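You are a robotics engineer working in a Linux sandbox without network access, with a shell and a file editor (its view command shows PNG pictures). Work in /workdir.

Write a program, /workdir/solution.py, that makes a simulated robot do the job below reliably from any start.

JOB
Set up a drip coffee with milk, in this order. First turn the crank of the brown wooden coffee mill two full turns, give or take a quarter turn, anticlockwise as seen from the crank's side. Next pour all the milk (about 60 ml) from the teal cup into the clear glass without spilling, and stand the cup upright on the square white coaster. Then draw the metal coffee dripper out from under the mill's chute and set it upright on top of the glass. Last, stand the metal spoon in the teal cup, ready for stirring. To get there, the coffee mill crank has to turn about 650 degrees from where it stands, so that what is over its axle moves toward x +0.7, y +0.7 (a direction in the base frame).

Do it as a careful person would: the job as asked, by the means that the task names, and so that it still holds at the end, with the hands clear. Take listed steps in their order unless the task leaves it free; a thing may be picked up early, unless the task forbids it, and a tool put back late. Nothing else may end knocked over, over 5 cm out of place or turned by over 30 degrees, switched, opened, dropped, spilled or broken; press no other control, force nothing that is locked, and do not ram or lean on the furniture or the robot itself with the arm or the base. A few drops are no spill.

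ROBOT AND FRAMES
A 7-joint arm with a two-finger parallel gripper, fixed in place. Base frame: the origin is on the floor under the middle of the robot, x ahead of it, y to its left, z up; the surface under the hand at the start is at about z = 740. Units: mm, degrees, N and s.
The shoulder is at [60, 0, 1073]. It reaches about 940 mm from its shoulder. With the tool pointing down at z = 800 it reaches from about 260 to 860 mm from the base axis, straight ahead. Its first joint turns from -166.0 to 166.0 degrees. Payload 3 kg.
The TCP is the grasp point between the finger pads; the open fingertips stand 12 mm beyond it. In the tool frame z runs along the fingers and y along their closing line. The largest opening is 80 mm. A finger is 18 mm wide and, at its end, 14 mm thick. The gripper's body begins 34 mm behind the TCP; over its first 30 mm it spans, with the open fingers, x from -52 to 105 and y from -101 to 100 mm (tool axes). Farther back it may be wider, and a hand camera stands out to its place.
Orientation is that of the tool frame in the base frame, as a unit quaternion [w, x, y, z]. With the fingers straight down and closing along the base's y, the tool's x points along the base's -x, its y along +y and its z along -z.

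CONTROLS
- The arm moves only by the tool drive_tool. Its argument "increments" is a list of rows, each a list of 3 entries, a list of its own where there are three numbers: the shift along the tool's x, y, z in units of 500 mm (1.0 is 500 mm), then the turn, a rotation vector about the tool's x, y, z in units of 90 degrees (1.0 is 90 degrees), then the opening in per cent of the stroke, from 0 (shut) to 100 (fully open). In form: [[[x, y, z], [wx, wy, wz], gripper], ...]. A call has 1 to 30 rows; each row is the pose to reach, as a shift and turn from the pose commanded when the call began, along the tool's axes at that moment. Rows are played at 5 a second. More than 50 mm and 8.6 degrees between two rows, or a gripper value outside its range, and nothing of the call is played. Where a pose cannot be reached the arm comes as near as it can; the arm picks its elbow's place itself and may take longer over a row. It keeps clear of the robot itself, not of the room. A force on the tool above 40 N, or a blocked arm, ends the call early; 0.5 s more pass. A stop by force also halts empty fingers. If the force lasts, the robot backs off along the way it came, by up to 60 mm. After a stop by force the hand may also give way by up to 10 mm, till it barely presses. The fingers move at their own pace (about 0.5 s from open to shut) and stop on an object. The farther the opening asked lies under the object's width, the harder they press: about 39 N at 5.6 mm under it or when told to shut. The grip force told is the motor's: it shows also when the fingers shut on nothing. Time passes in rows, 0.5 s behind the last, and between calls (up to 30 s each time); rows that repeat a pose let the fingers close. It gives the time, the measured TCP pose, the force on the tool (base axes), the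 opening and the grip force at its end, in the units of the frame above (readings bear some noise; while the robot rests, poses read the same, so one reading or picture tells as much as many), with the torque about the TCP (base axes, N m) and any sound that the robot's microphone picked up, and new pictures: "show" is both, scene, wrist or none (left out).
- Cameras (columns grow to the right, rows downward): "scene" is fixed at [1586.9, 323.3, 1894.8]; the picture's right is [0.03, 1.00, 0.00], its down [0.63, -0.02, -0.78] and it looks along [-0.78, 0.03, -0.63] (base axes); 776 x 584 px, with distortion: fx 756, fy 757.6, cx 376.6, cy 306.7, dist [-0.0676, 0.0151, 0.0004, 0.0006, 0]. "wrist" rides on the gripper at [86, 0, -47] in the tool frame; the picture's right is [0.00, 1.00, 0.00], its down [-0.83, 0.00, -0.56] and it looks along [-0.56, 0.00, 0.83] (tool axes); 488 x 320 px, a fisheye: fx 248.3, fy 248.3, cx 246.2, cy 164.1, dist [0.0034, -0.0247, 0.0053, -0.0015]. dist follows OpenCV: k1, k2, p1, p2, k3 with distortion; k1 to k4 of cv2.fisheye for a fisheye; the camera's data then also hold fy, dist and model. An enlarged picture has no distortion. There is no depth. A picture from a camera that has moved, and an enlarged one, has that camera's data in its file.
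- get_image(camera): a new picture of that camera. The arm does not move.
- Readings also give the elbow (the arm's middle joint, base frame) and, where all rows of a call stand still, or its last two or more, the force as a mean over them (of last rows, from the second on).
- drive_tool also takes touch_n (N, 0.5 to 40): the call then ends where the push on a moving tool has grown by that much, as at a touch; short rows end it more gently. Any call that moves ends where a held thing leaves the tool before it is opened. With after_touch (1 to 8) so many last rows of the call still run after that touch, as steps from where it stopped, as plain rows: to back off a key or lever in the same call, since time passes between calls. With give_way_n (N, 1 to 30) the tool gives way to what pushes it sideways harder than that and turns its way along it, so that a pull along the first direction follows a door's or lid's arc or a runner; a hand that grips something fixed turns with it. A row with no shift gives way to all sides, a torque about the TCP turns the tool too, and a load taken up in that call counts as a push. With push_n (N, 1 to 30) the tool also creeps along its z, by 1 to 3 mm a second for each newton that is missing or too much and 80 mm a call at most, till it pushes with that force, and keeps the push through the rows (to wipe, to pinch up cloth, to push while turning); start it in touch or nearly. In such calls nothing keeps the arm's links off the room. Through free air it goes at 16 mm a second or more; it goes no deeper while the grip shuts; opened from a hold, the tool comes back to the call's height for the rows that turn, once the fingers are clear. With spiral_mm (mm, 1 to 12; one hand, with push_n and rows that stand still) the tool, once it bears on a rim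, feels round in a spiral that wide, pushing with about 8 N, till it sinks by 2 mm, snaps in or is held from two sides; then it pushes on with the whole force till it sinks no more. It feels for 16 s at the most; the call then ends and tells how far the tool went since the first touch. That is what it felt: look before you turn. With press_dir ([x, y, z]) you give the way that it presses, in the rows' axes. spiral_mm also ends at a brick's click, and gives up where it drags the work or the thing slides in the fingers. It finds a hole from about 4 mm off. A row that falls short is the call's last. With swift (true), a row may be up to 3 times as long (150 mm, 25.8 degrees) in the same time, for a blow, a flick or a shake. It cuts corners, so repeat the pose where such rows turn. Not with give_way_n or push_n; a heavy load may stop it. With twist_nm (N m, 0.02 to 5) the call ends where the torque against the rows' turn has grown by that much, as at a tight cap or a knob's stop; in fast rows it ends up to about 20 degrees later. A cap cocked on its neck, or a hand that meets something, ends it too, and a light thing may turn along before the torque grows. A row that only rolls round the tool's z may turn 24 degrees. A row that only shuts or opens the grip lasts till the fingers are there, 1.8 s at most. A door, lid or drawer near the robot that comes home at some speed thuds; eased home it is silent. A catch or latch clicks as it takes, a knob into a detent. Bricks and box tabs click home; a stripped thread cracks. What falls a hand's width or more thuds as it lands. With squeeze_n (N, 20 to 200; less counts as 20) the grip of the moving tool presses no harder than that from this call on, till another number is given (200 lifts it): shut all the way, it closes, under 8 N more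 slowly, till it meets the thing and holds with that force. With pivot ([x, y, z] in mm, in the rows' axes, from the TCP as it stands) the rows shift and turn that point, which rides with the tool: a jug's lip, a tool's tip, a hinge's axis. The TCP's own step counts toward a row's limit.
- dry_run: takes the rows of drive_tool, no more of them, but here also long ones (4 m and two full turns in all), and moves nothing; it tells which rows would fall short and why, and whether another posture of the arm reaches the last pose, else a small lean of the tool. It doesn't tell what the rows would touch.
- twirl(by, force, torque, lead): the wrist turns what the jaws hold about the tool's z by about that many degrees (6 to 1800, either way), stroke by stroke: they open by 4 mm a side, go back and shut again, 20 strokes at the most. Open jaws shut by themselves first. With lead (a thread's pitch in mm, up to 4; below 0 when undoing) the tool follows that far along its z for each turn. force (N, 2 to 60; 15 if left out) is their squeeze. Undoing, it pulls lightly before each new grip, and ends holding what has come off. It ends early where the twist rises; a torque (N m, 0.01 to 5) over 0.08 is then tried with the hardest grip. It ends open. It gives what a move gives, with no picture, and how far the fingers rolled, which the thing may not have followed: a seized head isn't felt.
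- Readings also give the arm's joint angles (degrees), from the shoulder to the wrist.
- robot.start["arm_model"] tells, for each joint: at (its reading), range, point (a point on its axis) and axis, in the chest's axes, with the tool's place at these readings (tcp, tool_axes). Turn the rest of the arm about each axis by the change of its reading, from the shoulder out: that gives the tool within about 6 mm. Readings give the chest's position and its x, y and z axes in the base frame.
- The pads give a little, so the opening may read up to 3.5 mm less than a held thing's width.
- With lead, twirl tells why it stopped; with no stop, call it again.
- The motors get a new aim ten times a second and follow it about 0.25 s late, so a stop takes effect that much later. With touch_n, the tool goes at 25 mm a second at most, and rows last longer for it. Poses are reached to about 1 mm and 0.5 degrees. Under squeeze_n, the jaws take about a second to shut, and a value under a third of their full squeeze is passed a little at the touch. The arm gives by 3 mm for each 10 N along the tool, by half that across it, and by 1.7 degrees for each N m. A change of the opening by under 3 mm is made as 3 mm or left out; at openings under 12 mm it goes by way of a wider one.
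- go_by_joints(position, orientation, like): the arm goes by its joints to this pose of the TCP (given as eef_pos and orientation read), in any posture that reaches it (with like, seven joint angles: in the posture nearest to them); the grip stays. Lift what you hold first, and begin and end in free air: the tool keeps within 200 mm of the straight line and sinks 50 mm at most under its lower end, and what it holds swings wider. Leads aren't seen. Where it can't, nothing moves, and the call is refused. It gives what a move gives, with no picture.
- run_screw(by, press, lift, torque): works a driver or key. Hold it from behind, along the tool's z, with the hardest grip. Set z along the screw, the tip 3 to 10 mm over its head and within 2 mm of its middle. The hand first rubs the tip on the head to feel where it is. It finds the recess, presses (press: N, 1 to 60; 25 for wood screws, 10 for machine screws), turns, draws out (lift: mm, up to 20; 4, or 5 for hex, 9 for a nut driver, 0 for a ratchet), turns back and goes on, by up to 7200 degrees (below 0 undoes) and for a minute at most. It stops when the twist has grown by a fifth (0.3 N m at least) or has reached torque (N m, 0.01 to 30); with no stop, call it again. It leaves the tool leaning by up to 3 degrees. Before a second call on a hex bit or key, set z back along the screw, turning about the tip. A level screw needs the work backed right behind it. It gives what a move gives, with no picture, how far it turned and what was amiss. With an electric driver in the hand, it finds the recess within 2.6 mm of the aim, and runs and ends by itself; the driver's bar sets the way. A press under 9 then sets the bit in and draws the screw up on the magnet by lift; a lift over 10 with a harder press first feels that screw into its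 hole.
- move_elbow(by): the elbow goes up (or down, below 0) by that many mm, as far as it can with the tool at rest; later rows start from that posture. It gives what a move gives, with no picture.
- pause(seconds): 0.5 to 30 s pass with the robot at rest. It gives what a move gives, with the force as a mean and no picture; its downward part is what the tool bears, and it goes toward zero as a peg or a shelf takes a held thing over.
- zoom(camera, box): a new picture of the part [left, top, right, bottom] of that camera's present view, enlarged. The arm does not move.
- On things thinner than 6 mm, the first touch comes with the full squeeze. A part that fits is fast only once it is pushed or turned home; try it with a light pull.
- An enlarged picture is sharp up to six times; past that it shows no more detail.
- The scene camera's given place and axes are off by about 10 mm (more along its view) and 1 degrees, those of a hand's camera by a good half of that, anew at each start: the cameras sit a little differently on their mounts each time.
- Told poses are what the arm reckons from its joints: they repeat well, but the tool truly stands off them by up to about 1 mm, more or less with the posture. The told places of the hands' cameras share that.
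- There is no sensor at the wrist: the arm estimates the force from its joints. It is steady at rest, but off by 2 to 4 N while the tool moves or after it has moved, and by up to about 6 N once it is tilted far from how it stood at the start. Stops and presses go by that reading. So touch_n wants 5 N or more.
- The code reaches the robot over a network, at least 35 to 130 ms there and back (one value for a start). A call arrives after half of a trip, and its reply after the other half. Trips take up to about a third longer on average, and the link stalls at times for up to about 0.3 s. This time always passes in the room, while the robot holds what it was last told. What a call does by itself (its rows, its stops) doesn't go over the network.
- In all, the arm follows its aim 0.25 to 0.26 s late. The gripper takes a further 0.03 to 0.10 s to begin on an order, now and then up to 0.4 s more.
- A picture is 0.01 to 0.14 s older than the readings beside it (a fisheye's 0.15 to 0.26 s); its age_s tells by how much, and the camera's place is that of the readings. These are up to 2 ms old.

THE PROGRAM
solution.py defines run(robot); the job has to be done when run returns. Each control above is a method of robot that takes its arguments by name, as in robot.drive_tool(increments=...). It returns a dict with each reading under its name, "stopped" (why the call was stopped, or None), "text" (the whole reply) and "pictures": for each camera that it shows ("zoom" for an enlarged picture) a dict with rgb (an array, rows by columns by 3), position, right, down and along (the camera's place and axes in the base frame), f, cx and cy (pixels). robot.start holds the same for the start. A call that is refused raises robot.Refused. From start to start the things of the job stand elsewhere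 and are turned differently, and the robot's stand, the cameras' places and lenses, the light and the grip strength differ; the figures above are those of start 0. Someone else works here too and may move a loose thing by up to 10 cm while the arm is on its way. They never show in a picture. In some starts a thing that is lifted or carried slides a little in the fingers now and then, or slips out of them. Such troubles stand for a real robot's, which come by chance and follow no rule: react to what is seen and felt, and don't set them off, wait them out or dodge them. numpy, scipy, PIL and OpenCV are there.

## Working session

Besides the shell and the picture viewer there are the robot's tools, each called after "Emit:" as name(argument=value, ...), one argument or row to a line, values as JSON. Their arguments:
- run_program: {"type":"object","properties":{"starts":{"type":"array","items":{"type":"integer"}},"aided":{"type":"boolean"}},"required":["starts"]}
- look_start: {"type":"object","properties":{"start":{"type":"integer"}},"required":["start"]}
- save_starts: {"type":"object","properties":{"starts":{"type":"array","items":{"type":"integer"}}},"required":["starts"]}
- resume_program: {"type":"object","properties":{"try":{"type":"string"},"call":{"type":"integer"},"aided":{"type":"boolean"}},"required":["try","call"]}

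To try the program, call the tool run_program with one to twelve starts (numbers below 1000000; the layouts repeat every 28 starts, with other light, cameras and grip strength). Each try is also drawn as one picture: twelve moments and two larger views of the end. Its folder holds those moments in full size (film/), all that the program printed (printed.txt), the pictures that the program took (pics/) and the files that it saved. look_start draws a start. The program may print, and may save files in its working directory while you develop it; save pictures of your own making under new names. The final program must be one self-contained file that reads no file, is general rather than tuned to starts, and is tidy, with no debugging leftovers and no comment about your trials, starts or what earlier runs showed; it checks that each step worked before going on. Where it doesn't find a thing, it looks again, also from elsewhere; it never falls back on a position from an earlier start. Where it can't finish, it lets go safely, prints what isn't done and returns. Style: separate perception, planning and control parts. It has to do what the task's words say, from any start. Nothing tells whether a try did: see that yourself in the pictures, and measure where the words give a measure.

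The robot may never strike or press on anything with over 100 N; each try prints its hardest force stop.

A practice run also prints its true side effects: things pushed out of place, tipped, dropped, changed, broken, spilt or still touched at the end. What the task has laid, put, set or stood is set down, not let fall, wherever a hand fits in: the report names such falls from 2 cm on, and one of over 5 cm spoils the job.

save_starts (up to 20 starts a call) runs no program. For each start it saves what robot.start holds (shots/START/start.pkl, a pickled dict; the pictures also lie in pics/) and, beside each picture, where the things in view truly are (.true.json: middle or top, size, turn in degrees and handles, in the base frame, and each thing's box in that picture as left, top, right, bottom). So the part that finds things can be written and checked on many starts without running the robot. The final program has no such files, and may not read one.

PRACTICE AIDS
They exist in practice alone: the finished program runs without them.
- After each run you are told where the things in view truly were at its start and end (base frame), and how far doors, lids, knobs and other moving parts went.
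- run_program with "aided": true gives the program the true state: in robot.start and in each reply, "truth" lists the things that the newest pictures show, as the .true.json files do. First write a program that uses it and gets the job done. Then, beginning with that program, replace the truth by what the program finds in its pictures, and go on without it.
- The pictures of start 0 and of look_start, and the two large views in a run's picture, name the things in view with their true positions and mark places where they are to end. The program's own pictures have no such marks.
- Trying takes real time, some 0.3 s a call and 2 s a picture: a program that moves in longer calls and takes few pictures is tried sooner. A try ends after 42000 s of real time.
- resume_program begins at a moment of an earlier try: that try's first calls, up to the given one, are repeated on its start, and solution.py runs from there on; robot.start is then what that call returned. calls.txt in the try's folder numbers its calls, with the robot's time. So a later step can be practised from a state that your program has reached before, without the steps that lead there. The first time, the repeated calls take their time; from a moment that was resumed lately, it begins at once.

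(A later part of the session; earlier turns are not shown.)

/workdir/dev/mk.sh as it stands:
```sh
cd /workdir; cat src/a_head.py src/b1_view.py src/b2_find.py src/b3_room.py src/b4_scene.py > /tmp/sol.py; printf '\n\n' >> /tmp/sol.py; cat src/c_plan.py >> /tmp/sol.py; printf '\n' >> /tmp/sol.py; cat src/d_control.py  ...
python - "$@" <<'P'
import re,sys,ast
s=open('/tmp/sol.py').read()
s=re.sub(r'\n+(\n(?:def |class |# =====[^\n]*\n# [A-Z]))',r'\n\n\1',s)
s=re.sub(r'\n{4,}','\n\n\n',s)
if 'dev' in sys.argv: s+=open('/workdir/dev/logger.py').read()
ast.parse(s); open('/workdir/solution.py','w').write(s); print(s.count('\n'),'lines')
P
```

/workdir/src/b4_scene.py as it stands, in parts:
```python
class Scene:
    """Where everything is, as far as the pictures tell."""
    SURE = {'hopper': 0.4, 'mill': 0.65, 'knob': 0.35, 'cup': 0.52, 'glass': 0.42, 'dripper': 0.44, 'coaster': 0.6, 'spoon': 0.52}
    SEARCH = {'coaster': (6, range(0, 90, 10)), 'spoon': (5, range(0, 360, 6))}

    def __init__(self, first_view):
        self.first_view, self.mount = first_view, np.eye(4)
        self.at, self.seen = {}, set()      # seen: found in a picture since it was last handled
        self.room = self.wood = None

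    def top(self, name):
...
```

```bash
cd /workdir; cat src/c_plan.py
```

```text
# ======================================================================================
# Planning
# ======================================================================================

HOVER = TABLE + 390     # height from which the arm may change its posture freely
LIFTS = (125, 235)      # heights at which a thing is carried: over the cup, or over the mill
OVER = 22.0             # height over its place from which a thing is set down
OPEN = 80.0
OPENING = {'cup': OPEN, 'dripper': OPEN, 'spoon': 32.0, 'knob': 36.0}
WIDTH = {'cup': 68, 'dripper': 62, 'spoon': 10, 'knob': 20}

# The knob is fixed to the crank and the mill is loose, so the hand either rolls along with the
# knob (pinch) or lets it turn between the fingers.  Rolls are about the axle, at the stroke's
# start and end; the lean is toward the mill.  They keep the hand and its camera off the mill.
Stroke = namedtuple('Stroke', 'start end rolls lean pinch')
STROKES = [Stroke(0, 45, (72, 27), 25, True), Stroke(45, 70, (68, 43), 32, True),
           Stroke(70, 90, (63, 43), 32, True), Stroke(90, 110, (60, 40), 32, True),
           Stroke(110, 185, (48, 54), 34, False), Stroke(185, 230, (60, 15), 28, True),
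           Stroke(230, 295, (75, 10), 22, True), Stroke(295, 360, (50, 50), 20, False)]

Route = namedtuple('Route', 'cost grip pose joints legs side grasp')


class Kinematics:
    """The arm's geometry, for many postures at a time."""

    def __init__(self, start):
        model = start['arm_model']
        axes, origin = np.array(start['chest axes']).T, np.array(start['chest position'])
        self.rest, self.limits = np.array(model['at']), np.array(model['range'])
        self.points = np.array(model['point']) @ axes.T + origin
        self.axes = unit(np.array(model['axis']) @ axes.T)
        self.skews = [np.cross(np.eye(3), axis) for axis in self.axes]
        self.tcp = axes @ model['tcp'] + origin
        self.tool_axes = Rotation.from_matrix(axes @ np.array(model['tool_axes']).T).as_matrix()
        self.shoulder = self.points[0]

    def forward(self, joints):
        """Place and axes of the tool, and each joint's place and axis."""
        axes, offset = np.tile(np.eye(3), (len(joints), 1, 1)), np.zeros((len(joints), 3))
        places, directions = [], []
        for j, skew in enumerate(self.skews):
            places.append(axes @ self.points[j] + offset)
            directions.append(axes @ self.axes[j])
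            angle = np.radians(joints[:, j] - self.rest[j])[:, None, None]
            axes = axes @ (np.eye(3) + np.sin(angle) * skew + (1 - np.cos(angle)) * (skew @ skew))
            offset = places[-1] - axes @ self.points[j]
        return axes @ self.tcp + offset, axes @ self.tool_axes, np.stack(places, 1), np.stack(directions, 1)

    def poses(self, joints):
        poses = np.tile(np.eye(4), (len(joints), 1, 1))
        poses[:, :3, 3], poses[:, :3, :3] = self.forward(joints)[:2]
        return poses

    def follow(self, poses, joints, rounds=4, relax=0):
        """Least joint motion toward the poses, as the arm moves; relaxing also shuns joint limits."""
        middle, half = self.limits.mean(1), np.diff(self.limits)[:, 0] / 2
        for i in range(relax + rounds):
            tcp, axes, places, directions = self.forward(joints)
            error = np.c_[(poses[:, :3, 3] - tcp) / 400,
                          Rotation.from_matrix(poses[:, :3, :3] @ np.swapaxes(axes, 1, 2)).as_rotvec()]
            slope = np.concatenate([np.cross(directions, tcp[:, None] - places) / 400, directions], 2)
            slope_t = np.swapaxes(slope, 1, 2)
            ease = np.zeros((len(joints), 7, 1))
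            if i < relax:
                ease[..., 0] = -0.3 * ((joints - middle) / half) ** 5
                ease[:, 2, 0] -= 0.15 * np.radians(joints[:, 2])
            change = ease + slope @ np.linalg.solve(slope_t @ slope + 3e-4 * np.eye(6), error[..., None] - slope_t @ ease)
            change = np.degrees(change[..., 0])
            joints = np.clip(joints + change / np.maximum(1, np.abs(change).max(1, keepdims=True) / 25), *self.limits.T)
        return joints, 400 * np.linalg.norm(error, axis=1), places

    def strain(self, joints):
        """Cost of postures near a joint's limit, near full stretch or bent over backward."""
        room = np.minimum(joints - self.limits[:, 0], self.limits[:, 1] - joints)
        near = np.maximum(0, 1 - room / [45, 20, 60, 12, 20, 20, 20])
        awkward = np.maximum(0, np.c_[50 - joints[:, 3], -40 - joints[:, 1], np.abs(joints[:, 2]) - 60]) / 12
        return 5 * (near ** 2).sum(1) + (awkward ** 2).sum(1)

    def postures(self, pose):
        """A few unlike postures that reach the pose."""
        seeds = np.array([[bearing(pose[:3, 3] - self.shoulder) + side, 15, -side, 115, forearm, 75, wrist]
                          for side in (-25, 25) for forearm in (-120, 0, 120) for wrist in (-160, -45, 70)])
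        joints, error, _ = self.follow(np.tile(pose, (len(seeds), 1, 1)), seeds, rounds=6, relax=24)
        found = []
        for i in np.argsort(self.strain(joints) + np.abs(joints[:, 2]) / 100):
            if error[i] < 1 and all(np.abs(joints[i] - other).max() > 40 for other in found):
                found.append(joints[i])
        return found[:3]


class Planner:
    """Chooses grips and ways by trying many, leg by leg, against the arm's reach and the room."""

    def __init__(self, kinematics, scene):
        self.kinematics, self.scene = kinematics, scene

    def outward(self, point):
        return bearing(point - self.kinematics.shoulder)

    def gap(self, spheres, name):
        local = carry(np.float32(inverse(self.scene.at[name])), spheres[..., :3])
        return np.min([(distance_to(solid, local) - spheres[..., 3]).min(-1) for solid in SOLIDS[name]], 0)

    def crowding(self, spheres, without):
        """Cost of coming near anything, for n ways with their balls at (n, m, 4)."""
        spheres = np.float32(spheres)
        centres, radii = spheres[..., :3], spheres[..., 3]
        gaps = np.array([(centres[..., 2] - TABLE - radii).min(1)]
                        + [self.gap(spheres, name) for name in self.scene.at if name not in without])
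        cost = (4 * np.maximum(0, 1 - gaps / 20) ** 2 + 20 * np.maximum(0, 1 - gaps / 4) ** 2).sum(0)
        loose = (self.scene.room.gap(centres) - radii).min(1) if self.scene.room else np.inf
        return cost + 6 * np.clip(1 - loose / 30, 0, 3) ** 2 + np.where(gaps.min(0) < -1, np.inf, 0)

    def extend(self, routes, ways, opening=OPEN, held=None, without=(), side=False, keep=16):
        """Add a leg to each route in every way that ways(route) yields, and keep the best.

        A side leg is a way out from the route's present pose, which the route does not go on from.
        """
        options = [(route, list(way), penalty) for route in routes for way, penalty in ways(route)]
        if not options:
            return []
        paths = resample(np.array([[route.pose] + way for route, way, _ in options]), 35, 12)
        joints = np.array([route.joints for route, _, _ in options])
        costs = np.array([route.cost + penalty for route, _, penalty in options], float)
        strain, limbs = np.zeros(len(options)), []
        for poses in np.swapaxes(paths, 0, 1):
            after, error, places = self.kinematics.follow(poses, joints)
            stride = np.abs(after - joints).max(1)
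            costs += np.where(error > 2, np.inf, stride / 150 + np.maximum(0, stride - 20) / 4)
            joints, strain = after, np.maximum(strain, self.kinematics.strain(after))
            limbs.append(places[:, 5, None] + (places[:, 3] - places[:, 5])[:, None] * np.linspace(0, 1, 5)[:, None])
        limbs = np.concatenate(limbs, 1)
        costs += strain
        hand = hand_balls(opening)
        load = thing_balls(held) if held else np.zeros((0, 4))
        grips = np.array([route.grip for route, _, _ in options])
        for chunk in np.array_split(np.flatnonzero(np.isfinite(costs)), len(options) // 64 + 1):
            if len(chunk):
                spheres = np.concatenate([moved(paths[chunk], hand), moved(paths[chunk] @ inverse(grips[chunk])[:, None], load)], 2)
                spheres = spheres.reshape(len(chunk), -1, 4)
                arm = np.concatenate([limbs[chunk], np.full(limbs[chunk].shape[:2] + (1,), 62)], 2)
                costs[chunk] += self.crowding(np.concatenate([spheres, arm], 1), tuple(without) + (held,))
                costs[chunk] += self.cramping(np.concatenate([spheres, arm[:, ::5]], 1))
        best = {}
        for i in np.argsort(costs):
            if not np.isfinite(costs[i]) or len(best) == keep:
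                break
            route, way, _ = options[i]
            if side:
                route = route._replace(cost=costs[i], side=(way, joints[i]))
            else:
                route = route._replace(cost=costs[i], pose=way[-1], joints=joints[i], legs=route.legs + [way])
            best.setdefault((route.pose.round(1).tobytes(), tuple(np.round(route.joints[[2, 4, 6]] / 90))), route)
        return list(best.values())

    def cramping(self, spheres):
        """Cost of coming near the arm's own column."""
        offset = spheres[..., :3] - self.kinematics.shoulder
        offset[..., 2] = np.maximum(offset[..., 2] - 30, 0)
        gap = (np.linalg.norm(offset, axis=-1) - spheres[..., 3]).min(1) - 90
        return 10 * np.maximum(0, 1 - gap / 40) ** 2

    # ---- legs that all things share --------------------------------------------------

    @staticmethod
    def first(routes, purpose):
        if not routes:
            raise Trouble(f'no clear way to {purpose}')
        return routes[0]

    def reach(self, name, grasps, back):
        """Routes that begin at the grasps (pose of the thing, grip, penalty), each with its way in."""
        routes = [Route(penalty, grip, thing @ grip, joints, [], None, thing @ grip) for thing, grip, penalty in grasps
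                  for joints in self.kinematics.postures(thing @ grip)]
        return self.extend(routes, lambda route: self.ways_up(route.pose @ shift(-back * Z)), OPENING[name],
                           without=[name], side=True, keep=24)

    @staticmethod
    def ways_up(low):
        """Ways between a low pose and the hovering height, straight or stepping aside first."""
        azimuth, pitch = aim(low)
        for swing, aside in ((0, 0), (-40, 0), (40, 0), (-35, 70), (35, -70), (-60, 140), (60, -140)):
            beside = shift(aside * heading(azimuth + 90)) @ low
            swung = shift(beside[:3, 3]) @ turn(Z, swing) @ shift(-beside[:3, 3]) @ beside
            for steeper in {0, np.clip(pitch, 60, 120) - pitch}:
                above = shift(Z * max(0, HOVER - low[2, 3])) @ swung @ turn(Y, -steeper)
                yield [low, swung if aside else low, above], abs(swing) / 80 + abs(aside) / 70

    def touched(self, route, opening):
        """The things that the hand is at already."""
        return [name for name in self.scene.at if self.gap(moved(route.pose, hand_balls(opening)), name) < 0]

    def back_off(self, routes, opening):
        """The empty hand out of whatever it is at, best the way that it came."""
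        def ways(route):
            for up, back, penalty in ((12, 60, 0), (0, 50, 1), (35, 35, 2), (60, 0, 4)):
                yield [shift(up * Z) @ route.pose @ shift(-back * Z)], penalty
        return self.extend(routes, ways, opening, without=self.touched(routes[0], opening))

    def rise(self, routes, opening):
        """From wherever the empty hand is to the hovering height, in many more ways."""
        def ways(route):
            yield from self.ways_up(route.pose)
            pitch = aim(route.pose)[1]
            for first, swing, steeper in product((30, 120), (0, -50, 50), {0, np.clip(pitch, 60, 120) - pitch}):
                for aside in [0 * Z, *(130 * heading(np.arange(0, 360, 45)))]:
                    spot = route.pose[:3, 3] * [1, 1, 0] + aside + Z * max(HOVER - 50, route.pose[2, 3])
                    above = standing(spot, swing) @ shift(-route.pose[:3, 3]) @ route.pose @ turn(Y, -steeper)
                    yield [route.pose, shift(first * Z) @ route.pose, above], 0.5 + abs(swing) / 80 + any(aside)
        return self.extend(routes, ways, opening, without=self.touched(routes[0], opening), side=True, keep=1)

    def sweep(self, start, end):
        """Cost of going from one posture to another by the joints."""
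        spheres = moved(self.kinematics.poses(np.linspace(start, end, 20)), hand_balls(OPEN)).reshape(1, -1, 4)
        return (self.crowding(spheres, ()) + self.cramping(spheres))[0]

    def detour(self, start, end):
        """Poses and postures between two postures, folded up high and round the column."""
        azimuths = [self.outward(pose[:3, 3]) for pose in self.kinematics.poses(np.array([start, end]))]
        folded = [[azimuth, -15, 0, 120, 0, 70, np.clip(joints[6], -120, 60)] for azimuth, joints in zip(azimuths, (start, end))]
        postures = np.linspace(*folded, int(abs(azimuths[1] - azimuths[0]) / 60) + 2)
        return zip(self.kinematics.poses(postures), postures)

    def viewpoint(self, target, distance, swing, elevation):
        """High pose and posture with the wrist camera looking at a target, from as near that way as the arm can."""
        changes = product(range(-60, 61, 20), range(-24, 37, 6), (False, True))
        for aside, steeper, flipped in sorted(changes, key=lambda c: abs(c[0]) / 20 + abs(c[1]) / 6 + 2.5 * c[2]):
            azimuth, slope = self.outward(target) + swing + aside, elevation + steeper
            if flipped:
                azimuth, slope = azimuth + 180, 180 - slope
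            sight = heading(azimuth) * np.cos(np.radians(slope)) - Z * np.sin(np.radians(slope))
            pose = tool_pose(target - distance * sight, azimuth + 180, 180 - slope - CAMERA_TILT) @ shift(-CAMERA_PLACE)
            pose = shift(sight * max(0, HOVER - 60 - pose[2, 3]) / sight[2]) @ pose
            for joints in self.kinematics.postures(pose)[:1]:
                if self.kinematics.strain(joints[None])[0] + self.sweep(joints, joints) < 1.5:
                    return pose, joints
        raise Trouble('there is no place to look from')

    def take_round(self, name):
        """Take the cup or the dripper from the side and above, just under its rim."""
        spot, top = self.scene.at[name][:3, 3], SOLIDS[name][0].top
        grasps = [(standing(spot, self.outward(spot) + swing), tool_pose([-short, 0, top - 15], 0, pitch),
                   abs(swing) / 100 + penalty)
                  for swing in range(-100, 101, 20) for pitch, short, penalty in ((52, 3, 0), (40, 6, 1), (66, 0, 0.5))]
        return self.lift(self.reach(name, grasps, 75), name)

    def lift(self, routes, name, height=25):
        return self.extend(routes, lambda route: [([shift(Z * height) @ route.pose], 0)], WIDTH[name],
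                           without=[name], keep=20)

    @staticmethod
    def transfers(route, goals, lifts):
        """Ways for the held thing from where it is to each goal (pose, penalty): up, across, down."""
        thing = route.pose @ inverse(route.grip)
        for goal, penalty in goals:
            for lift in lifts:
                height = max(thing[2, 3], goal[2, 3], TABLE + lift)
                way = [shift(Z * (height - end[2, 3])) @ end for end in (thing, goal)] + [goal]
                yield [pose @ route.grip for pose in way], penalty + lift / 100

    @staticmethod
    def facing(route, point, azimuth):
        """Upright pose of the held thing at the point, with the fingers toward the azimuth."""
        return standing(point, azimuth - aim(route.grip)[0])

    def bring(self, routes, name, to):
        """To high up and just short of another thing, which the wrist camera then sees past the held one."""
        spot = self.scene.top(to) * [1, 1, 0] + Z * (TABLE + LIFTS[0])

        def ways(route):
            goals = [(self.facing(route, spot - 110 * heading(azimuth), azimuth), 0)
                     for azimuth in self.outward(spot) + np.arange(-150, 151, 25)]
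            return self.transfers(route, goals, LIFTS)
        return self.extend(routes, ways, WIDTH[name], name, keep=70)

    def set_on(self, routes, name, on):
        """Legs: to where the other thing is seen from afar; from near by; to just over it; down and away."""
        spot = self.scene.top(on)

        def nearer(route):
            azimuth = aim(route.pose)[0]
            goals = [(self.facing(route, spot - 60 * heading(azimuth + swing) + height * Z, azimuth + swing),
                      abs(swing) / 100 + height / 60) for swing in (0, -25, 25) for height in (30, 120)]
            return self.transfers(route, goals, (0,))

        def over(route):
            return self.transfers(route, [(self.facing(route, spot + OVER * Z, aim(route.pose)[0]), 0)], (0,))
        routes = self.extend(self.bring(routes, name, on), nearer, WIDTH[name], name, keep=70)
        return self.leave(self.extend(routes, over, WIDTH[name], name), name, on)

    def leave(self, routes, name, *others, sink=OVER, keep=16):
        def ways(route):
            down = shift(-sink * Z) @ route.pose
            yield [down, shift(15 * Z) @ down @ shift(-50 * Z)], 0
        return self.extend(routes, ways, OPENING[name], without=[name, *others], keep=keep)

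    def put_aside(self, routes, name):
        """Legs: to over bare table near by; down and away."""
        under = (routes[0].pose @ inverse(routes[0].grip))[:3, 3] * [1, 1, 0] + TABLE * Z
        spots = disc(under, 300, 35)
        spots = spots[self.scene.room.footing(spots) > (75 if name == 'spoon' else 50)]

        def ways(route):
            goals = [(self.facing(route, spot + OVER * Z, aim(route.pose)[0] + swing), np.linalg.norm(spot - under) / 150)
                     for spot in spots for swing in (0, -45, 45)]
            return self.transfers(route, goals, LIFTS[:1])
        return self.leave(self.extend(routes, ways, WIDTH[name], name), name)

    def foresee(self, routes, name, sequel):
        """Of routes that put a thing aside, the one after which the sequel goes best."""
        now, tried, rated = self.scene.at[name], [], []
        for route in routes:
            place = route.legs[-1][0] @ inverse(route.grip)
            if any(displacement(name, place, other) < 24 for other in tried):
                continue
            if len(tried) == 14 or (rated and route.cost + 5 > min(other.cost for other in rated)):
                break
            tried.append(place)
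            self.scene.at[name] = place
            rated += [route._replace(cost=risen.cost + after.cost)
                      for risen in self.rise([route], OPENING[name]) for after in sequel()[:1]]
        self.scene.at[name] = now
        return sorted(rated, key=lambda route: route.cost)

    # ---- the crank -----------------------------------------------------------------

    def strokes(self, start, end):
        """Poses of each stroke from one crank angle to another, and whether it pinches the knob."""
        mill = self.scene.at['mill']
        while start < end:
            stroke = next(stroke for stroke in STROKES if stroke.start <= start % 360 < stroke.end)
            offset = start - start % 360
            stop = min(end, offset + stroke.end)
            poses = []
            for angle in np.linspace(start, stop, int((stop - start) / 5) + 2):
                roll = np.interp(angle - offset, [stroke.start, stroke.end], stroke.rolls)
                knob = carry(crank_pose(np.eye(4), angle), np.array([KNOB.low[0] + 10, 0, CRANK_RADIUS]))
                poses.append(mill @ shift(knob) @ turn(X, roll) @ tool_pose([0, 0, 0], 0, 90 - stroke.lean) @ shift(-Z))
            yield poses, stroke.pinch, stop
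            start = stop

    def off_knob(self, pose):
        """The pose drawn back square to the axle."""
        axle = self.scene.at['mill'][:3, 0]
        return shift(-70 * unit(pose[:3, 2] - axle * (axle @ pose[:3, 2]))) @ pose

    def take_knob(self, angle):
        """Routes onto the knob, from postures that can also make a whole turn."""
        poses = [pose for stroke, _, _ in self.strokes(angle, angle + 360) for pose in (stroke[0], stroke[-1])]
        routes = [Route(0, np.eye(4), poses[0], joints, [], None, poses[0]) for joints in self.kinematics.postures(poses[0])]
        routes = self.extend(routes, lambda route: self.ways_up(self.off_knob(route.pose)), OPENING['knob'],
                             without=['crank', 'mill'], side=True)
        return self.extend(routes, lambda route: [(poses, 0)], OPENING['knob'], without=['crank', 'mill'])

    # ---- the cup -------------------------------------------------------------------

    def pour(self, routes):
        """Legs: to near the glass; to the brink, with the lip over it; on about the lip till the cup is empty."""
        mouth = self.scene.top('glass')
        taper = np.degrees(np.arctan2(CUP.top_radius - CUP.bottom_radius, CUP.top))

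        def tipped(route, azimuth, tilt):
            height = max(12, 8 + 28 * np.tan(np.radians(90 - taper - tilt)))
            spin = turn(Z, aim(route.pose)[0] - aim(route.grip)[0] - azimuth)
            return (standing(mouth, azimuth) @ shift([-8, 0, height]) @ turn(Y, tilt)
                    @ shift([-CUP.top_radius, 0, -CUP.top]) @ spin @ route.grip)

        def ways(route):
            for aside in (0, -18, 18, -36, 36):
                azimuth = aim(route.pose)[0] + aside
                yield [tipped(route, azimuth, tilt) for tilt in (40, 50, 60, 70, 80, 92, 105)], abs(aside) / 40
        return [route._replace(legs=route.legs[:-1] + [route.legs[-1][:1], route.legs[-1][1:]])
                for route in self.extend(self.bring(routes, 'cup', 'glass'), ways, WIDTH['cup'], 'cup')]

    # ---- the dripper ---------------------------------------------------------------

    def sheltered(self):
        """Whether the dripper stands under the mill's head."""
        local = carry(inverse(self.scene.at['mill']), self.scene.at['dripper'][:3, 3])
        return distance_to(MILL_HEAD, local * [1, 1, 0] + Z * MILL_HEAD.low[2]) < DRIPPER.top_radius + 10

    def take_sheltered_dripper(self):
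        """With level fingers from the mill's front: the camera passes the head, the hand the flange."""
        spot, inward = self.scene.at['dripper'][:3, 3], bearing(self.scene.at['mill'][:3, 1])
        grasps = [(standing(spot, inward + swing), tool_pose([-short, 0, DRIPPER.top - low], 0, pitch), (short - 8) / 2)
                  for swing in range(-30, 31, 10) for pitch, short, low in ((5, 9, 5), (5, 14, 7), (5, 19, 7))]
        ease_off = shift(10 * Z - 3 * heading(inward))
        return self.extend(self.reach('dripper', grasps, 50), lambda route: [([ease_off @ route.pose], 0)],
                           WIDTH['dripper'], without=['dripper'], keep=8)

    def draw_out(self, routes):
        """Legs: out from under the head to over bare table; down and away."""
        mill = self.scene.at['mill']
        spots = carry(mill, np.array([(x, y, 0) for x in range(-150, 181, 30) for y in (-120, -100, -75, -50, -25)], float))
        spots = spots[distance_to(MILL_BASE, carry(inverse(mill), spots)) > FLANGE.top_radius + 4]
        footing = self.scene.room.footing(spots)

        def ways(route):
            thing = route.pose @ inverse(route.grip)
            for spot, room in zip(spots[footing > 22], footing[footing > 22]):
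                for swing in (0, -20, 20, -40, 40):
                    goal = self.facing(route, spot + OVER * Z, aim(route.pose)[0] + swing)
                    way = [shift(-15 * mill[:3, 1]) @ thing, goal]
                    yield [pose @ route.grip for pose in way], max(0, 50 - room) / 8 + apart(goal, self.scene.at['glass'])[0] / 80
        routes = self.leave(self.extend(routes, ways, WIDTH['dripper'], 'dripper', keep=120), 'dripper', keep=120)
        return self.foresee(routes, 'dripper', lambda: self.set_on(self.take_round('dripper'), 'dripper', 'glass'))

    # ---- the spoon -----------------------------------------------------------------

    @staticmethod
    def spoon_grip(along, azimuth, pitch):
        """The fingertips end just over the table."""
        return tool_pose([along, 0, 2 + 12 * np.sin(np.radians(pitch)) + 9 * abs(np.cos(np.radians(pitch)))], azimuth, pitch)

    def take_spoon_by_end(self):
        """The fingers point toward the bowl, so that they still point down when the bowl does."""
        grasps = [(self.scene.at['spoon'], self.spoon_grip(along, azimuth, pitch), abs(along + 56) / 10 + penalty)
                  for along in (-66, -56, -46) for azimuth, pitch, penalty in ((0, 52, 0), (0, 64, 0.5), (0, 76, 1.5), (0, 88, 2.5), (180, 105, 3), (180, 92, 3))]
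        return self.lift(self.reach('spoon', grasps, 70), 'spoon')

    def take_spoon_anyhow(self):
        grasps = [(self.scene.at['spoon'], self.spoon_grip(along, azimuth, pitch), abs(along) / 100)
                  for along in (-66, -40, -15, 15) for azimuth in (0, 180) for pitch in (52, 70, 90)]
        return self.lift(self.reach('spoon', grasps, 70), 'spoon')

    def park_spoon(self, routes):
        """Legs: to over bare table where the hand has room to take the handle's end; down and away."""
        middle = self.scene.at['spoon'][:3, 3]
        places = np.array([standing([middle[0] + x, middle[1] + y, TABLE], azimuth) for x in range(-300, 301, 25)
                           for y in range(-300, 301, 25) for azimuth in range(0, 360, 20)])
        places = places[self.scene.room.footing(carry(places, np.outer(np.linspace(-70, 70, 6), X))).min(1) > 20]
        grip = shift(OVER * Z) @ self.spoon_grip(-56, 0, 52)
        spheres = np.vstack([moved(self.spoon_grip(-56, 0, 52), hand_balls(OPENING['spoon'])[FINGER_BALLS:]),
                             moved(grip, hand_balls(OPENING['spoon'])), thing_balls('spoon') + [0, 0, OVER, 10]])
        spheres = moved(places, spheres)
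        length, angle = apart(places, self.scene.at['spoon'])
        costs = self.crowding(spheres, ['spoon']) + self.cramping(spheres) + length / 300 + angle / 300
        goals = []
        for i in np.argsort(costs):
            if len(goals) == 40 or not np.isfinite(costs[i]):
                break
            place = shift(OVER * Z) @ places[i]
            if all(length > 45 or angle > 30 for length, angle in (apart(place, other) for other, _ in goals)):
                goals.append((place, (costs[i] - costs.min()) / 2))
        routes = self.extend(routes[:10], lambda route: self.transfers(route, goals, (0, 185)), WIDTH['spoon'], 'spoon', keep=150)
        return self.foresee(self.leave(routes, 'spoon', keep=150), 'spoon', lambda: self.stand_spoon(self.take_spoon_by_end()))

    def stand_spoon(self, routes):
        """Legs: still level, to high beside the cup; bowl down, to just over it; into it and away."""
        mouth = self.scene.top('cup')

        def beside(route):
            goals = [(standing(mouth + 130 * Z, azimuth) @ shift([-15, aside, 0]), 0)
                     for azimuth in self.outward(mouth) + np.arange(-165, 166, 30) for aside in (-75, 75)]
            return self.transfers(route, goals, (0,))

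        def over(route):
            azimuth = aim(route.pose)[0] - aim(route.grip)[0]
            for swing in (0, -25, 25):
                goal = standing(mouth + OVER * Z, azimuth + swing) @ shift(4 * X) @ turn(Y, 77) @ shift([-BOWL.high[0], 0, -5])
                yield [goal @ route.grip], abs(swing) / 100
        routes = self.extend(self.extend(routes, beside, WIDTH['spoon'], 'spoon', keep=40), over, WIDTH['spoon'], 'spoon')
        return self.leave(routes, 'spoon', sink=CUP.top + OVER - 4)
```

```bash
cd /workdir; cat src/d_control.py; cat dev/logger.py
```

```text
# ======================================================================================
# Control
# ======================================================================================

class Arm:
    """The robot's controls in terms of poses."""

    def __init__(self, robot):
        self.robot = robot
        self.read(robot.start)
        self.goal, self.opening = self.pose, OPEN

    def read(self, reply):
        self.pose = shift(reply['eef_pos'])
        self.pose[:3, :3] = Rotation.from_quat(np.roll(reply['orientation'], -1)).as_matrix()
        self.joints, self.width = np.array(reply['joint angles']), reply['width']
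        return reply

    def drive(self, poses, **options):
        """Play the poses as rows; tells why the arm stopped early, if it did."""
        for chunk in np.array_split(poses, (len(poses) + 21) // 22):
            rows = [[(row[:3, 3] / 500).tolist(), (Rotation.from_matrix(row[:3, :3]).as_rotvec(degrees=True) / 90).tolist(),
                     100 * self.opening / OPEN] for row in inverse(self.goal) @ chunk]
            reply = self.read(self.robot.drive_tool(increments=rows, **options))
            length, angle = apart(self.pose, chunk[-1])
            if reply['stopped'] or length > 12 or angle > 5:
                self.goal = self.pose
                return reply['stopped'] or 'the arm fell short'
            self.goal = chunk[-1]
        return None

    def move(self, way, step=35, step_angle=7, smooth=False, **options):
        """Along the way, halting briefly at its corners unless it is smooth."""
        poses = []
        for start, end in zip([self.goal, *way], way):
            if max(apart(start, end)) > 0.05:
                poses += list(resample(np.array([[start, end]]), step, step_angle)[0]) + ([] if smooth else [end])
        stop = self.drive(np.array(poses), **options) if poses else None
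        if stop:
            raise Trouble(stop)

    def feel(self, pose, step):
        """Toward the pose; tells whether the tool touched something on the way."""
        stop = self.drive(resample(np.array([[self.goal, pose]]), step, 7)[0], touch_n=6)
        if stop and 'left' in stop:
            raise Trouble(stop)
        return stop is not None

    def jaws(self, opening, squeeze=200):
        self.opening = opening
        self.drive(np.array([self.goal, self.goal]), squeeze_n=squeeze)

    def go_by_joints(self, pose, joints):
        quaternion = np.roll(Rotation.from_matrix(pose[:3, :3]).as_quat(), 1)
        reply = self.read(self.robot.go_by_joints(position=pose[:3, 3].tolist(), orientation=quaternion.tolist(),
                                                  like=joints.tolist()))
        self.goal = self.pose if reply['stopped'] else pose
        if reply['stopped']:
            raise Trouble(reply['stopped'])

    def wait(self, seconds):
        self.read(self.robot.pause(seconds=seconds))


class Skills:
    """Getting about, looking, taking and setting down; each raises Trouble where it goes wrong."""

    def __init__(self, robot):
        self.robot, self.arm = robot, Arm(robot)
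        self.scene = Scene(View(robot.start['pictures']['wrist'], self.arm.pose, OPEN, np.eye(4)))
        self.planner = Planner(Kinematics(robot.start), self.scene)
        self.held, self.grip = None, np.eye(4)
        self.setbacks = 0       # in a row

    def here(self):
        return [Route(0, self.grip, self.arm.goal, self.arm.joints, [], None, None)]

    def is_low(self):
        return self.arm.goal[2, 3] < HOVER - 65

    def rise(self):
        """Empty-handed up to the hovering height."""
        if self.is_low():
            self.arm.move(self.planner.first(self.planner.rise(self.here(), self.arm.opening), 'rise').side[0])

    def hover(self, pose, joints):
        """To a high pose in the posture given, by way of folded postures if the direct way is tight."""
        self.rise()
        if self.planner.sweep(self.arm.joints, joints) < 2:
            with suppress(self.robot.Refused):
                return self.arm.go_by_joints(pose, joints)
        for between, posture in self.planner.detour(self.arm.joints, joints):
            self.arm.go_by_joints(between, posture)
        return self.arm.go_by_joints(pose, joints)

    # ---- looking ---------------------------------------------------------------------

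    def picture(self, target=None, radius=0):
        """A wrist picture at rest, enlarged on the ball round the target if there is one."""
        self.arm.wait(0.5)
        box = None if target is None else self.scene.window(self.arm.pose, target, radius)
        if box is None:
            picture = self.robot.get_image(camera='wrist')['pictures']['wrist']
        else:
            picture = self.robot.zoom(camera='wrist', box=box)['pictures']['zoom']
        return View(picture, self.arm.pose, self.arm.width, self.scene.mount)

    def views_of(self, target, distance, sides, radius=None):
        """Pictures from sides given as (swing, elevation); after a setback, from somewhere else."""
        views = []
        for swing, elevation in sides:
            self.hover(*self.planner.viewpoint(target, distance, swing + 20 * ((self.setbacks + 1) % 3 - 1), elevation))
            views.append(self.picture(target, radius) if radius else self.picture())
        return views

    def look_for(self, name):
        """Find a thing afresh from high up, from other sides and farther round if need be; gives the views."""
        self.scene.seen.discard(name)
        for radius, sides in ((120, ((-25, 64), (25, 86))), (220, ((55, 62), (-55, 72), (0, 100))),
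                              (400, ((0, 55), (-90, 75), (90, 75)))):
            views = self.views_of(self.scene.top(name), 280 + radius, sides, radius + 60)
            if self.scene.find(name, views, radius):
                return views
        raise Trouble(f'the {name} is not to be seen')

    def glance(self, name):
        """Update a thing's place from where the hand is; tells whether it is seen."""
        if self.held == 'spoon':
            self.grip = self.scene.spoon_grip(self.picture(), self.grip)
        view = self.picture(self.scene.top(name), 140)
        if self.held:
            view.blank(moved(self.arm.pose @ inverse(self.grip), thing_balls(self.held)) + [0, 0, 0, 3])
        return self.scene.find(name, [view], 110)

    def confirm(self, name, tolerance):
        """Look that a thing is still about where the plan has it."""
        before = self.scene.at[name]
        if not self.glance(name):
            if self.held:
                self.carry(self.planner.first(self.planner.lift(self.here(), self.held, 130), 'look from higher up').legs[0])
                self.glance(name)
            raise Trouble(f'the {name} is not where it was')
        if displacement(name, before, self.scene.at[name]) > tolerance:
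            raise Trouble(f'the {name} has been moved')

    # ---- taking and setting down -------------------------------------------------------

    def grips(self, name):
        return abs(self.arm.width - WIDTH[name]) < 7

    def go_in(self, route, opening):
        """To the end of a route's way in, short of its grasp."""
        (before, beside, above), joints = route.side
        self.hover(above, joints)
        self.arm.jaws(opening)
        self.arm.move([beside, before])

    def take(self, name, routes):
        """Go in, aiming anew twice from close by, close on the thing and lift it."""
        route = self.planner.first(routes, f'take the {name}')
        planned, before = self.scene.at[name], route.side[0][0]
        self.go_in(route, OPENING[name])
        halfway = (before + route.grasp) / 2
        for start, end, tolerance in ((before, halfway, 20), (halfway, route.grasp, 8)):
            self.confirm(name, tolerance)
            start, end = self.scene.at[name] @ inverse(planned) @ [start, end]
            self.arm.move([start])
            if self.arm.feel(end, 5) and apart(self.arm.pose, end)[0] > 4:
                raise Trouble(f'the fingers met something short of the {name}')
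        self.scene.seen.discard(name)
        self.arm.jaws(0)
        if not self.grips(name):
            raise Trouble(f'the fingers missed the {name}')
        self.held, self.grip = name, route.grip
        self.carry([route.legs[0][0] @ inverse(route.grasp) @ self.arm.goal])

    def carry(self, way):
        self.arm.move(way, step=20, step_angle=5)
        if not self.grips(self.held):
            raise Trouble(f'the {self.held} has slipped')

    def deliver(self, routes, to):
        """Carry the held thing to another, aiming anew after the first two legs; gives the last leg."""
        route = self.planner.first(routes, f'bring the {self.held} to the {to}')
        planned = self.scene.top(to)

        def aimed(leg):
            return list(shift(self.scene.top(to) - planned) @ leg @ inverse(route.grip) @ self.grip)
        for leg, tolerance in zip(route.legs[:-1], (20, 12, None)):
            self.carry(aimed(leg))
            if tolerance:
                self.confirm(to, tolerance)
        return aimed(route.legs[-1])

    def put(self, way):
        """Lower the held thing till it stands, let go and draw back."""
        (down, away), over, name = way, self.arm.goal, self.held
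        touched = self.arm.feel(shift(12 * Z) @ down, 5) or self.arm.feel(shift(-8 * Z) @ down, 1.5)
        if not touched or self.arm.pose[2, 3] - down[2, 3] > 18:
            self.carry([over])
            raise Trouble(f'the {name} met something on its way down' if touched else f'there is nothing under the {name}')
        self.scene.at[name] = self.arm.pose @ inverse(self.grip)
        self.held, self.grip = None, np.eye(4)
        self.arm.jaws(OPENING[name])
        self.arm.move([self.arm.goal @ inverse(down) @ away], step=15)

    def put_aside(self, routes=None):
        """Set the held thing on the bare table: by the best of the routes, or else near by."""
        routes = routes or self.planner.put_aside(self.here(), self.held)
        across, down = self.planner.first(routes, f'put the {self.held} aside').legs
        self.carry(across)
        self.put(down)

    def recover(self, keep_hold):
        """After trouble, get to where a step can begin: with a sound hold, or with the hand empty and clear."""
        self.arm.wait(0.5)
        if self.held and not self.grips(self.held):
            pose = self.arm.pose @ inverse(self.grip)
            self.scene.at[self.held] = standing([*pose[:2, 3], TABLE], bearing(pose[:3, 0]))
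            self.held, self.grip = None, np.eye(4)
        if self.held:
            if not keep_hold:
                self.put_aside()
        elif self.is_low():
            if self.arm.opening == 0 and self.arm.width > 3:
                self.arm.jaws(min(OPEN, self.arm.width + 16))
            for route in self.planner.back_off(self.here(), self.arm.opening)[:1]:
                self.arm.move(route.legs[0], step=15)


class Barista(Skills):
    """The steps of the job.  A step looks first and acts if there is need, so that doing it again checks it."""
    CRANK_TURN, CRANK_SLACK = 690, 30

    def __init__(self, robot):
        super().__init__(robot)
        self.crank_start = self.crank_angle = self.empty_cup_views = None
        self.surveyed = self.ground = self.poured = self.spilt = self.spoon_in_cup = False

    def undone(self):
        """What is still to do, in order, as (words, step)."""
        steps = [('find the things', self.survey, self.surveyed),
                 ('turn the crank', self.grind, self.ground),
                 ('pour the milk', self.empty_cup, self.poured),
                 ('stand the cup on the coaster', self.empty_cup, self.scene.stands_on('cup', 'coaster', 16)),
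                 ('set the dripper on the glass', self.cap_glass, self.scene.stands_on('dripper', 'glass', 11)),
                 ('stand the spoon in the cup', self.stand_spoon, self.spoon_in_cup)]
        return [(words, step) for words, step, done in steps if not done]

    def work(self):
        """Go on with the first step that is not done, till all are or there is no getting on."""
        for _ in range(30):
            if self.spoon_in_cup or self.setbacks == 6:
                break
            words, step = self.undone()[0]
            try:
                if self.setbacks:
                    self.recover(keep_hold=self.setbacks % 3 > 0)
                step()
                self.setbacks = 0
            except (Trouble, self.robot.Refused) as trouble:
                print(f'While trying to {words}: {trouble}')
                self.setbacks += 1

    def stand_clear(self):
        try:
            self.recover(keep_hold=False)
            self.rise()
        except (Trouble, self.robot.Refused) as trouble:
            print(f'While standing clear: {trouble}')

    def holds(self, name):
        """Whether the hand holds that thing; any other is put aside."""
        if self.held not in (None, name):
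            self.put_aside()
        return self.held == name

    def survey(self):
        """Look round from where the scene camera aims, then over the tall things seen."""
        camera, shoulder = self.robot.start['pictures']['scene'], self.planner.kinematics.shoulder
        eye, sight = np.array(camera['position']), np.array(camera['along'])
        middle = self.planner.outward(eye + sight * (TABLE - eye[2]) / sight[2])
        foot, views = np.array([*shoulder[:2], TABLE + 50]), []

        def overlook(*stations):
            for azimuth, reach, swing, elevation in stations:
                views.extend(self.views_of(foot + reach * heading(azimuth), 480, [(swing, elevation)]))
        overlook((middle - 11, 560, -35, 60), (middle, 450, 180, 104), (middle + 11, 540, 35, 86))
        for aside, swing in ((33, 40), (60, -40), (90, 25), (120, -25)):
            overlook((middle + aside, 560, 20, 62), (middle - aside, 540, -20, 74))
            if self.scene.sketch(views, foot):
                spots = [pose[:3, 3] - foot for pose in self.scene.at.values()]
                azimuths, reach = [wrap(bearing(spot) - middle) + middle for spot in spots], np.linalg.norm(spots, axis=1).mean()
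                low, high = min(azimuths) - 15, max(azimuths) + 15
                overlook((low, reach - 80, swing, 72), (low, reach + 150, -swing, 58), ((low + high) / 2, reach + 200, swing, 56),
                         (high, reach + 150, swing, 58), (high, reach - 80, -swing, 72), ((low + high) / 2, reach - 100, 0, 92))
                self.surveyed = self.scene.sketch(views, foot) and self.scene.survey(views)
                if self.surveyed:
                    return
        raise Trouble('not all things are to be seen')

    def look_at_mill(self):
        """Update the mill's place and the crank's angle, which counts on over whole turns; gives the views."""
        target = carry(self.scene.at['mill'], np.array([-40, 0, 140.0]))
        for radius, swing, sides in ((110, 45, ((-50, 62), (0, 104), (40, 55))), (250, 180, ((60, 70), (0, 60), (-60, 80)))):
            views = self.views_of(target, 230 + radius, sides, radius + 30)
            angle = self.scene.find_mill(views, radius, swing)
            if angle is not None:
                self.crank_angle = angle if self.crank_angle is None else self.crank_angle + wrap(angle - self.crank_angle)
                return views
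        raise Trouble('the mill and its crank are not to be seen')

    def grind(self):
        views = self.look_at_mill()
        if self.crank_start is None:
            self.crank_start = self.crank_angle
        self.ground = self.crank_angle - self.crank_start > self.CRANK_TURN - self.CRANK_SLACK
        if self.ground:
            self.scene.at['dripper'] = self.scene.at['mill'] @ shift(UNDER_CHUTE)
            return
        self.go_in(self.planner.first(self.planner.take_knob(self.crank_angle), 'take the knob'), OPENING['knob'])
        view = self.picture()
        angles = [self.scene.find_crank(some, self.crank_angle) for some in ([view], views + 3 * [view])]
        if None in angles:
            raise Trouble('the knob is not where it was')
        try:
            self.turn_crank(angles[1], self.crank_start + self.CRANK_TURN)
        finally:
            self.arm.jaws(OPENING['knob'])
            self.arm.move([self.planner.off_knob(self.arm.goal)])

    def turn_crank(self, start, end):
        for i, (poses, pinch, angle) in enumerate(self.planner.strokes(start, end)):
            if i == 0 and self.arm.feel(poses[0], 5):
                raise Trouble('the fingers met something short of the knob')
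            self.arm.jaws(OPENING['knob'])
            self.arm.move(poses[:1], smooth=True)
            self.arm.jaws(0 if pinch else WIDTH['knob'] + 2.5, squeeze=20)
            if pinch and abs(self.arm.width - WIDTH['knob']) > 4:
                raise Trouble('the fingers missed the knob')
            self.arm.move(poses[1:], smooth=True)
            self.crank_angle, self.scene.at['crank'] = angle, crank_pose(self.scene.at['mill'], angle)

    def empty_cup(self):
        """Pour the milk and stand the cup on the coaster."""
        plan, scene = self.planner, self.scene
        if not self.holds('cup'):
            self.look_for('glass')
            views = self.look_for('cup')
            self.poured = self.poured and not scene.shows_milk('cup', views)
            self.look_for('coaster')
            if self.poured and scene.stands_on('cup', 'coaster', 16):
                return
            routes = plan.take_round('cup')
            self.take('cup', plan.set_on(routes, 'cup', 'coaster') if self.poured else plan.pour(routes))
        if not self.poured:
            self.pour(self.deliver(plan.pour(self.here()), 'glass'))
        self.put(self.deliver(plan.set_on(self.here(), 'cup', 'coaster'), 'coaster'))

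    def pour(self, way):
        """Tip the cup slowly, let it drain and tip it back the same way."""
        brink = self.arm.goal
        try:
            self.arm.move(way, step=10, step_angle=2, smooth=True)
            self.arm.wait(3)
            self.poured = True
        finally:
            passed = [pose for pose in way if apart(pose, brink)[1] < apart(self.arm.goal, brink)[1]]
            self.arm.move(passed[::-1] + [brink], step=15, step_angle=5, smooth=True)

    def cap_glass(self):
        """Draw the dripper out, stand it on the table to take it from above, and set it on the glass."""
        plan = self.planner
        if not self.holds('dripper'):
            self.look_for('dripper')
            if self.scene.stands_on('dripper', 'glass', 11):
                return
            self.spilt = not self.scene.shows_milk('glass', self.look_for('glass'))
            if plan.sheltered():
                self.look_for('spoon')
                self.take('dripper', plan.draw_out(plan.take_sheltered_dripper()))
            else:
                self.take('dripper', plan.set_on(plan.take_round('dripper'), 'dripper', 'glass'))
        if aim(self.grip)[1] < 20:
            self.put_aside(plan.draw_out(self.here()))
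        else:
            self.put(self.deliver(plan.set_on(self.here(), 'dripper', 'glass'), 'glass'))

    def stand_spoon(self):
        """Where the hand has no room at the handle's end, the spoon is first laid elsewhere."""
        plan, scene = self.planner, self.scene
        if not self.holds('spoon'):
            views = self.look_for('cup')
            if not scene.left_at_cup('spoon'):
                self.empty_cup_views = views
            elif scene.shows_spoon_in_cup(views, self.empty_cup_views):
                self.spoon_in_cup = True
                self.look_for('dripper')
                return
            if not scene.stands_on('cup', 'coaster', 16):
                return
            self.look_for('spoon')
            routes = plan.stand_spoon(plan.take_spoon_by_end())
            cost = routes[0].cost if routes else np.inf
            parking = plan.park_spoon(plan.take_spoon_anyhow()) if cost > 12 else []
            if parking and parking[0].cost < cost - 2:
                self.take('spoon', parking)
                self.put_aside(plan.park_spoon(self.here()))
                return
            self.take('spoon', routes)
        self.put(self.deliver(plan.stand_spoon(self.here()), 'cup'))


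def run(robot):
    barista = Barista(robot)
    barista.work()
    barista.stand_clear()
    faults = [f'Not done: {words}' for words, _ in barista.undone()] + ['No milk was seen in the glass'] * barista.spilt
    print('\n'.join(faults) or 'The drip coffee is set up')


# ---- development logging (never steers) ----
import pickle, time, builtins
_F = open('dev.txt', 'w'); _T0 = time.time()
def note(*a):
    s = ' '.join(map(str, a)); builtins.print(s, file=_F, flush=True)
    if s.startswith('NOTE'): builtins.print(s[:220])
def print(*a): note('PRINT', *a); builtins.print(*[str(x)[:260] for x in a])
NAMES = {'cup': 'tooth mug', 'glass': 'glass', 'coaster': 'blank coaster', 'dripper': 'coffee dripper', 'spoon': 'spoon'}
LOG, TRUTH, FRESH, CALLS, LAST = [], {}, [], [0], [0]
def true_pose(T, name):
    if name == 'mill':
        c = T['coffee mill crank']; yaw = bearing(-np.array(c['axis']))
        if 'coffee mill' in T and abs(wrap(T['coffee mill']['yaw'] - yaw)) < 2: yaw = T['coffee mill']['yaw']
        m = standing(c['pivot'], yaw) @ shift([70, 5, -142]); m[2, 3] = TABLE; return m
    t = T[NAMES[name]]; c = t['centre']; return standing([c[0], c[1], t['foot_top_z'][0]], t['yaw'])
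class Spy:
    def __init__(s, robot): s.r = robot; s.start = robot.start; s.Refused = robot.Refused; s.take(robot.start)
    def take(s, reply):
        if 'truth' in reply and reply.get('pictures'):
            FRESH[:] = [t['name'] for t in reply['truth']]
            for t in reply['truth']:
                old = TRUTH.get(t['name'])
                if old and t['name'] in NAMES.values() and 'centre' in t and np.linalg.norm(np.subtract(t['centre'], old['centre'])) > 6:
                    key = [k for k, v in NAMES.items() if v == t['name']][0]
                    if key in B.scene.seen or key in ('glass', 'coaster'): note('NOTE truly moved', key, np.round(old['centre']), np.round(t['centre']), 'call', CALLS[0], 'tcp', B.arm.pose[:3, 3].round())
                TRUTH[t['name']] = t
        if 'heard' in reply.get('text', '') or 'sound' in reply: note('  sound', reply.get('sound'), CALLS[0])
    def __getattr__(s, name):
        def call(**k):
            CALLS[0] += 1
            try: reply = getattr(s.r, name)(**k)
            except s.Refused as e: note('  refused', name, e); raise
            s.take(reply)
            if reply.get('stopped'): note('  STOP', CALLS[0], reply['stopped'][:70], np.round(reply['eef_pos']), np.round(reply['wrist_force']))
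            return reply
        return call
_picture = Skills.picture
def picture(self, *a):
    v = _picture(self, *a)
    LOG.append(dict(png=cv2.imencode('.png', v.rgb)[1], lens=v.lens, focal=v.focal, centre=v.centre, in_tool=v.in_tool, tool=v.tool, truth=dict(TRUTH), fresh=list(FRESH), held=self.held, grip=self.grip, opening=self.arm.width, step=STEP[0], at=dict(self.scene.at), mount=self.scene.mount, call=CALLS[0]))
    if self.held and NAMES[self.held] in FRESH:
        t = TRUTH[NAMES[self.held]]; off = np.array(t['centre']) - carry(v.tool @ inverse(self.grip), Z * {'cup': 50, 'dripper': 30, 'spoon': 5}[self.held])
        note(('NOTE' if np.linalg.norm(off) > 8 or (self.held != 'spoon' and t.get('tilt', 0) > 6 and abs(aim(v.tool)[1] - aim(self.grip)[1]) < 5) else '  '), 'in hand', self.held, off.round(1), 'tilt', t.get('tilt'), 'w', self.arm.width, 'pic', len(LOG) - 1)
    return v
Skills.picture = picture
_search = search
def search(*a, **k):
    r = _search(*a, **k); LAST[0] = r[1]; return r
def err(scene, name):
    if not TRUTH or NAMES.get(name, 'coffee mill crank') not in TRUTH: return None
    G, P = true_pose(TRUTH, name), scene.at[name]
    if name == 'spoon' and apart(G, P)[1] > 90: G = G @ turn(Z, 180)
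    return (P - G)[:3, 3].round(1), round(float(wrap(bearing(P[:3, 0]) - bearing(G[:3, 0]))), 1) if name in ('spoon', 'mill') else 0
_find = Scene.find
def find(self, name, views, radius):
    before = self.at[name]; ok = _find(self, name, views, radius); e = err(self, name)
    bad = not ok or (e is not None and (np.linalg.norm(e[0]) > 5 or abs(e[1]) > 4))
    note('NOTE' if bad else '  ', 'find', name, len(views), ok, 'score %.2f' % LAST[0], 'shift %.1f' % displacement(name, before, self.at[name]), 'err', *(e or ()), 'pic', len(LOG) - 1, 'call', CALLS[0])
    return ok
Scene.find = find
_fc = Scene.find_crank
def find_crank(self, views, about):
    a = _fc(self, views, about); t = TRUTH.get('coffee mill crank', {}).get('now')
    note('NOTE' if a is None or (t is not None and abs(wrap(a - t)) > 6) else '  ', 'crank', len(views), a, 'true', t, 'score %.2f' % (self.rate('knob', views, crank_pose(self.at['mill'], a), 1.5, self.at['mill']) if a is not None else 0), 'mill %.2f' % self.rate('mill', views, self.at['mill'], 1.5, self.at['mill']), *(err(self, 'mill') or ()), 'pic', len(LOG) - 1)
    return a
Scene.find_crank = find_crank
for _n in ('sketch', 'survey', 'shows_milk', 'shows_spoon_in_cup'):
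    def _w(self, *a, _f=getattr(Scene, _n), _n=_n):
        t = time.time(); r = _f(self, *a)
        note('  ', _n, r, '%.0fs' % (time.time() - t), *([(n, *(err(self, n) or ())) for n in self.at if n != 'crank'] if _n in ('sketch', 'survey') else []))
        if _n == 'survey': pickle.dump(self.room.points.astype(np.float16), open('points.pkl', 'wb')); np.savez_compressed('room.npz', corner=self.room.corner, footings=self.room.footings, height=(self.room.gaps == 0).sum(2), bare=self.room.bare)
        return r
    setattr(Scene, _n, _w)
_first = Planner.first
def first(routes, purpose):
    r = _first(routes, purpose)
    if purpose != 'rise' or r.cost > 8: note('NOTE' if r.cost > 35 else '  ', 'plan', purpose, 'cost %.1f' % r.cost, 'aim', np.round(aim(r.pose)), 'call', CALLS[0])
    return r
Planner.first = staticmethod(first)
STEP = ['']
for _n in ('survey', 'grind', 'empty_cup', 'cap_glass', 'stand_spoon', 'recover'):
    def _w(self, *a, _f=getattr(Barista, _n), _n=_n, **k):
        STEP[0] = _n; note('==', _n, 'call', CALLS[0], 'pic', len(LOG), '%.0fs' % (time.time() - _T0)); return _f(self, *a, **k)
    setattr(Barista, _n, _w)
_init = Barista.__init__
def __init__(self, robot):
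    global B; B = self; _init(self, robot)
Barista.__init__ = __init__
_run = run
def run(robot):
    np.set_printoptions(suppress=True, linewidth=200, legacy='1.25')
    try: _run(Spy(robot))
    finally: pickle.dump(LOG, open('log2.pkl', 'wb'))
```

```bash
cd /workdir; sed -i "s/'mill': 0.65,/'mill': 0.76,/" src/b4_scene.py; sh dev/mk.sh dev; df -h /workdir | tail -1; du -sh runs
```

```text
1703 lines
/dev/vda        252G  2.5G   79G   3% /
590M	runs
```

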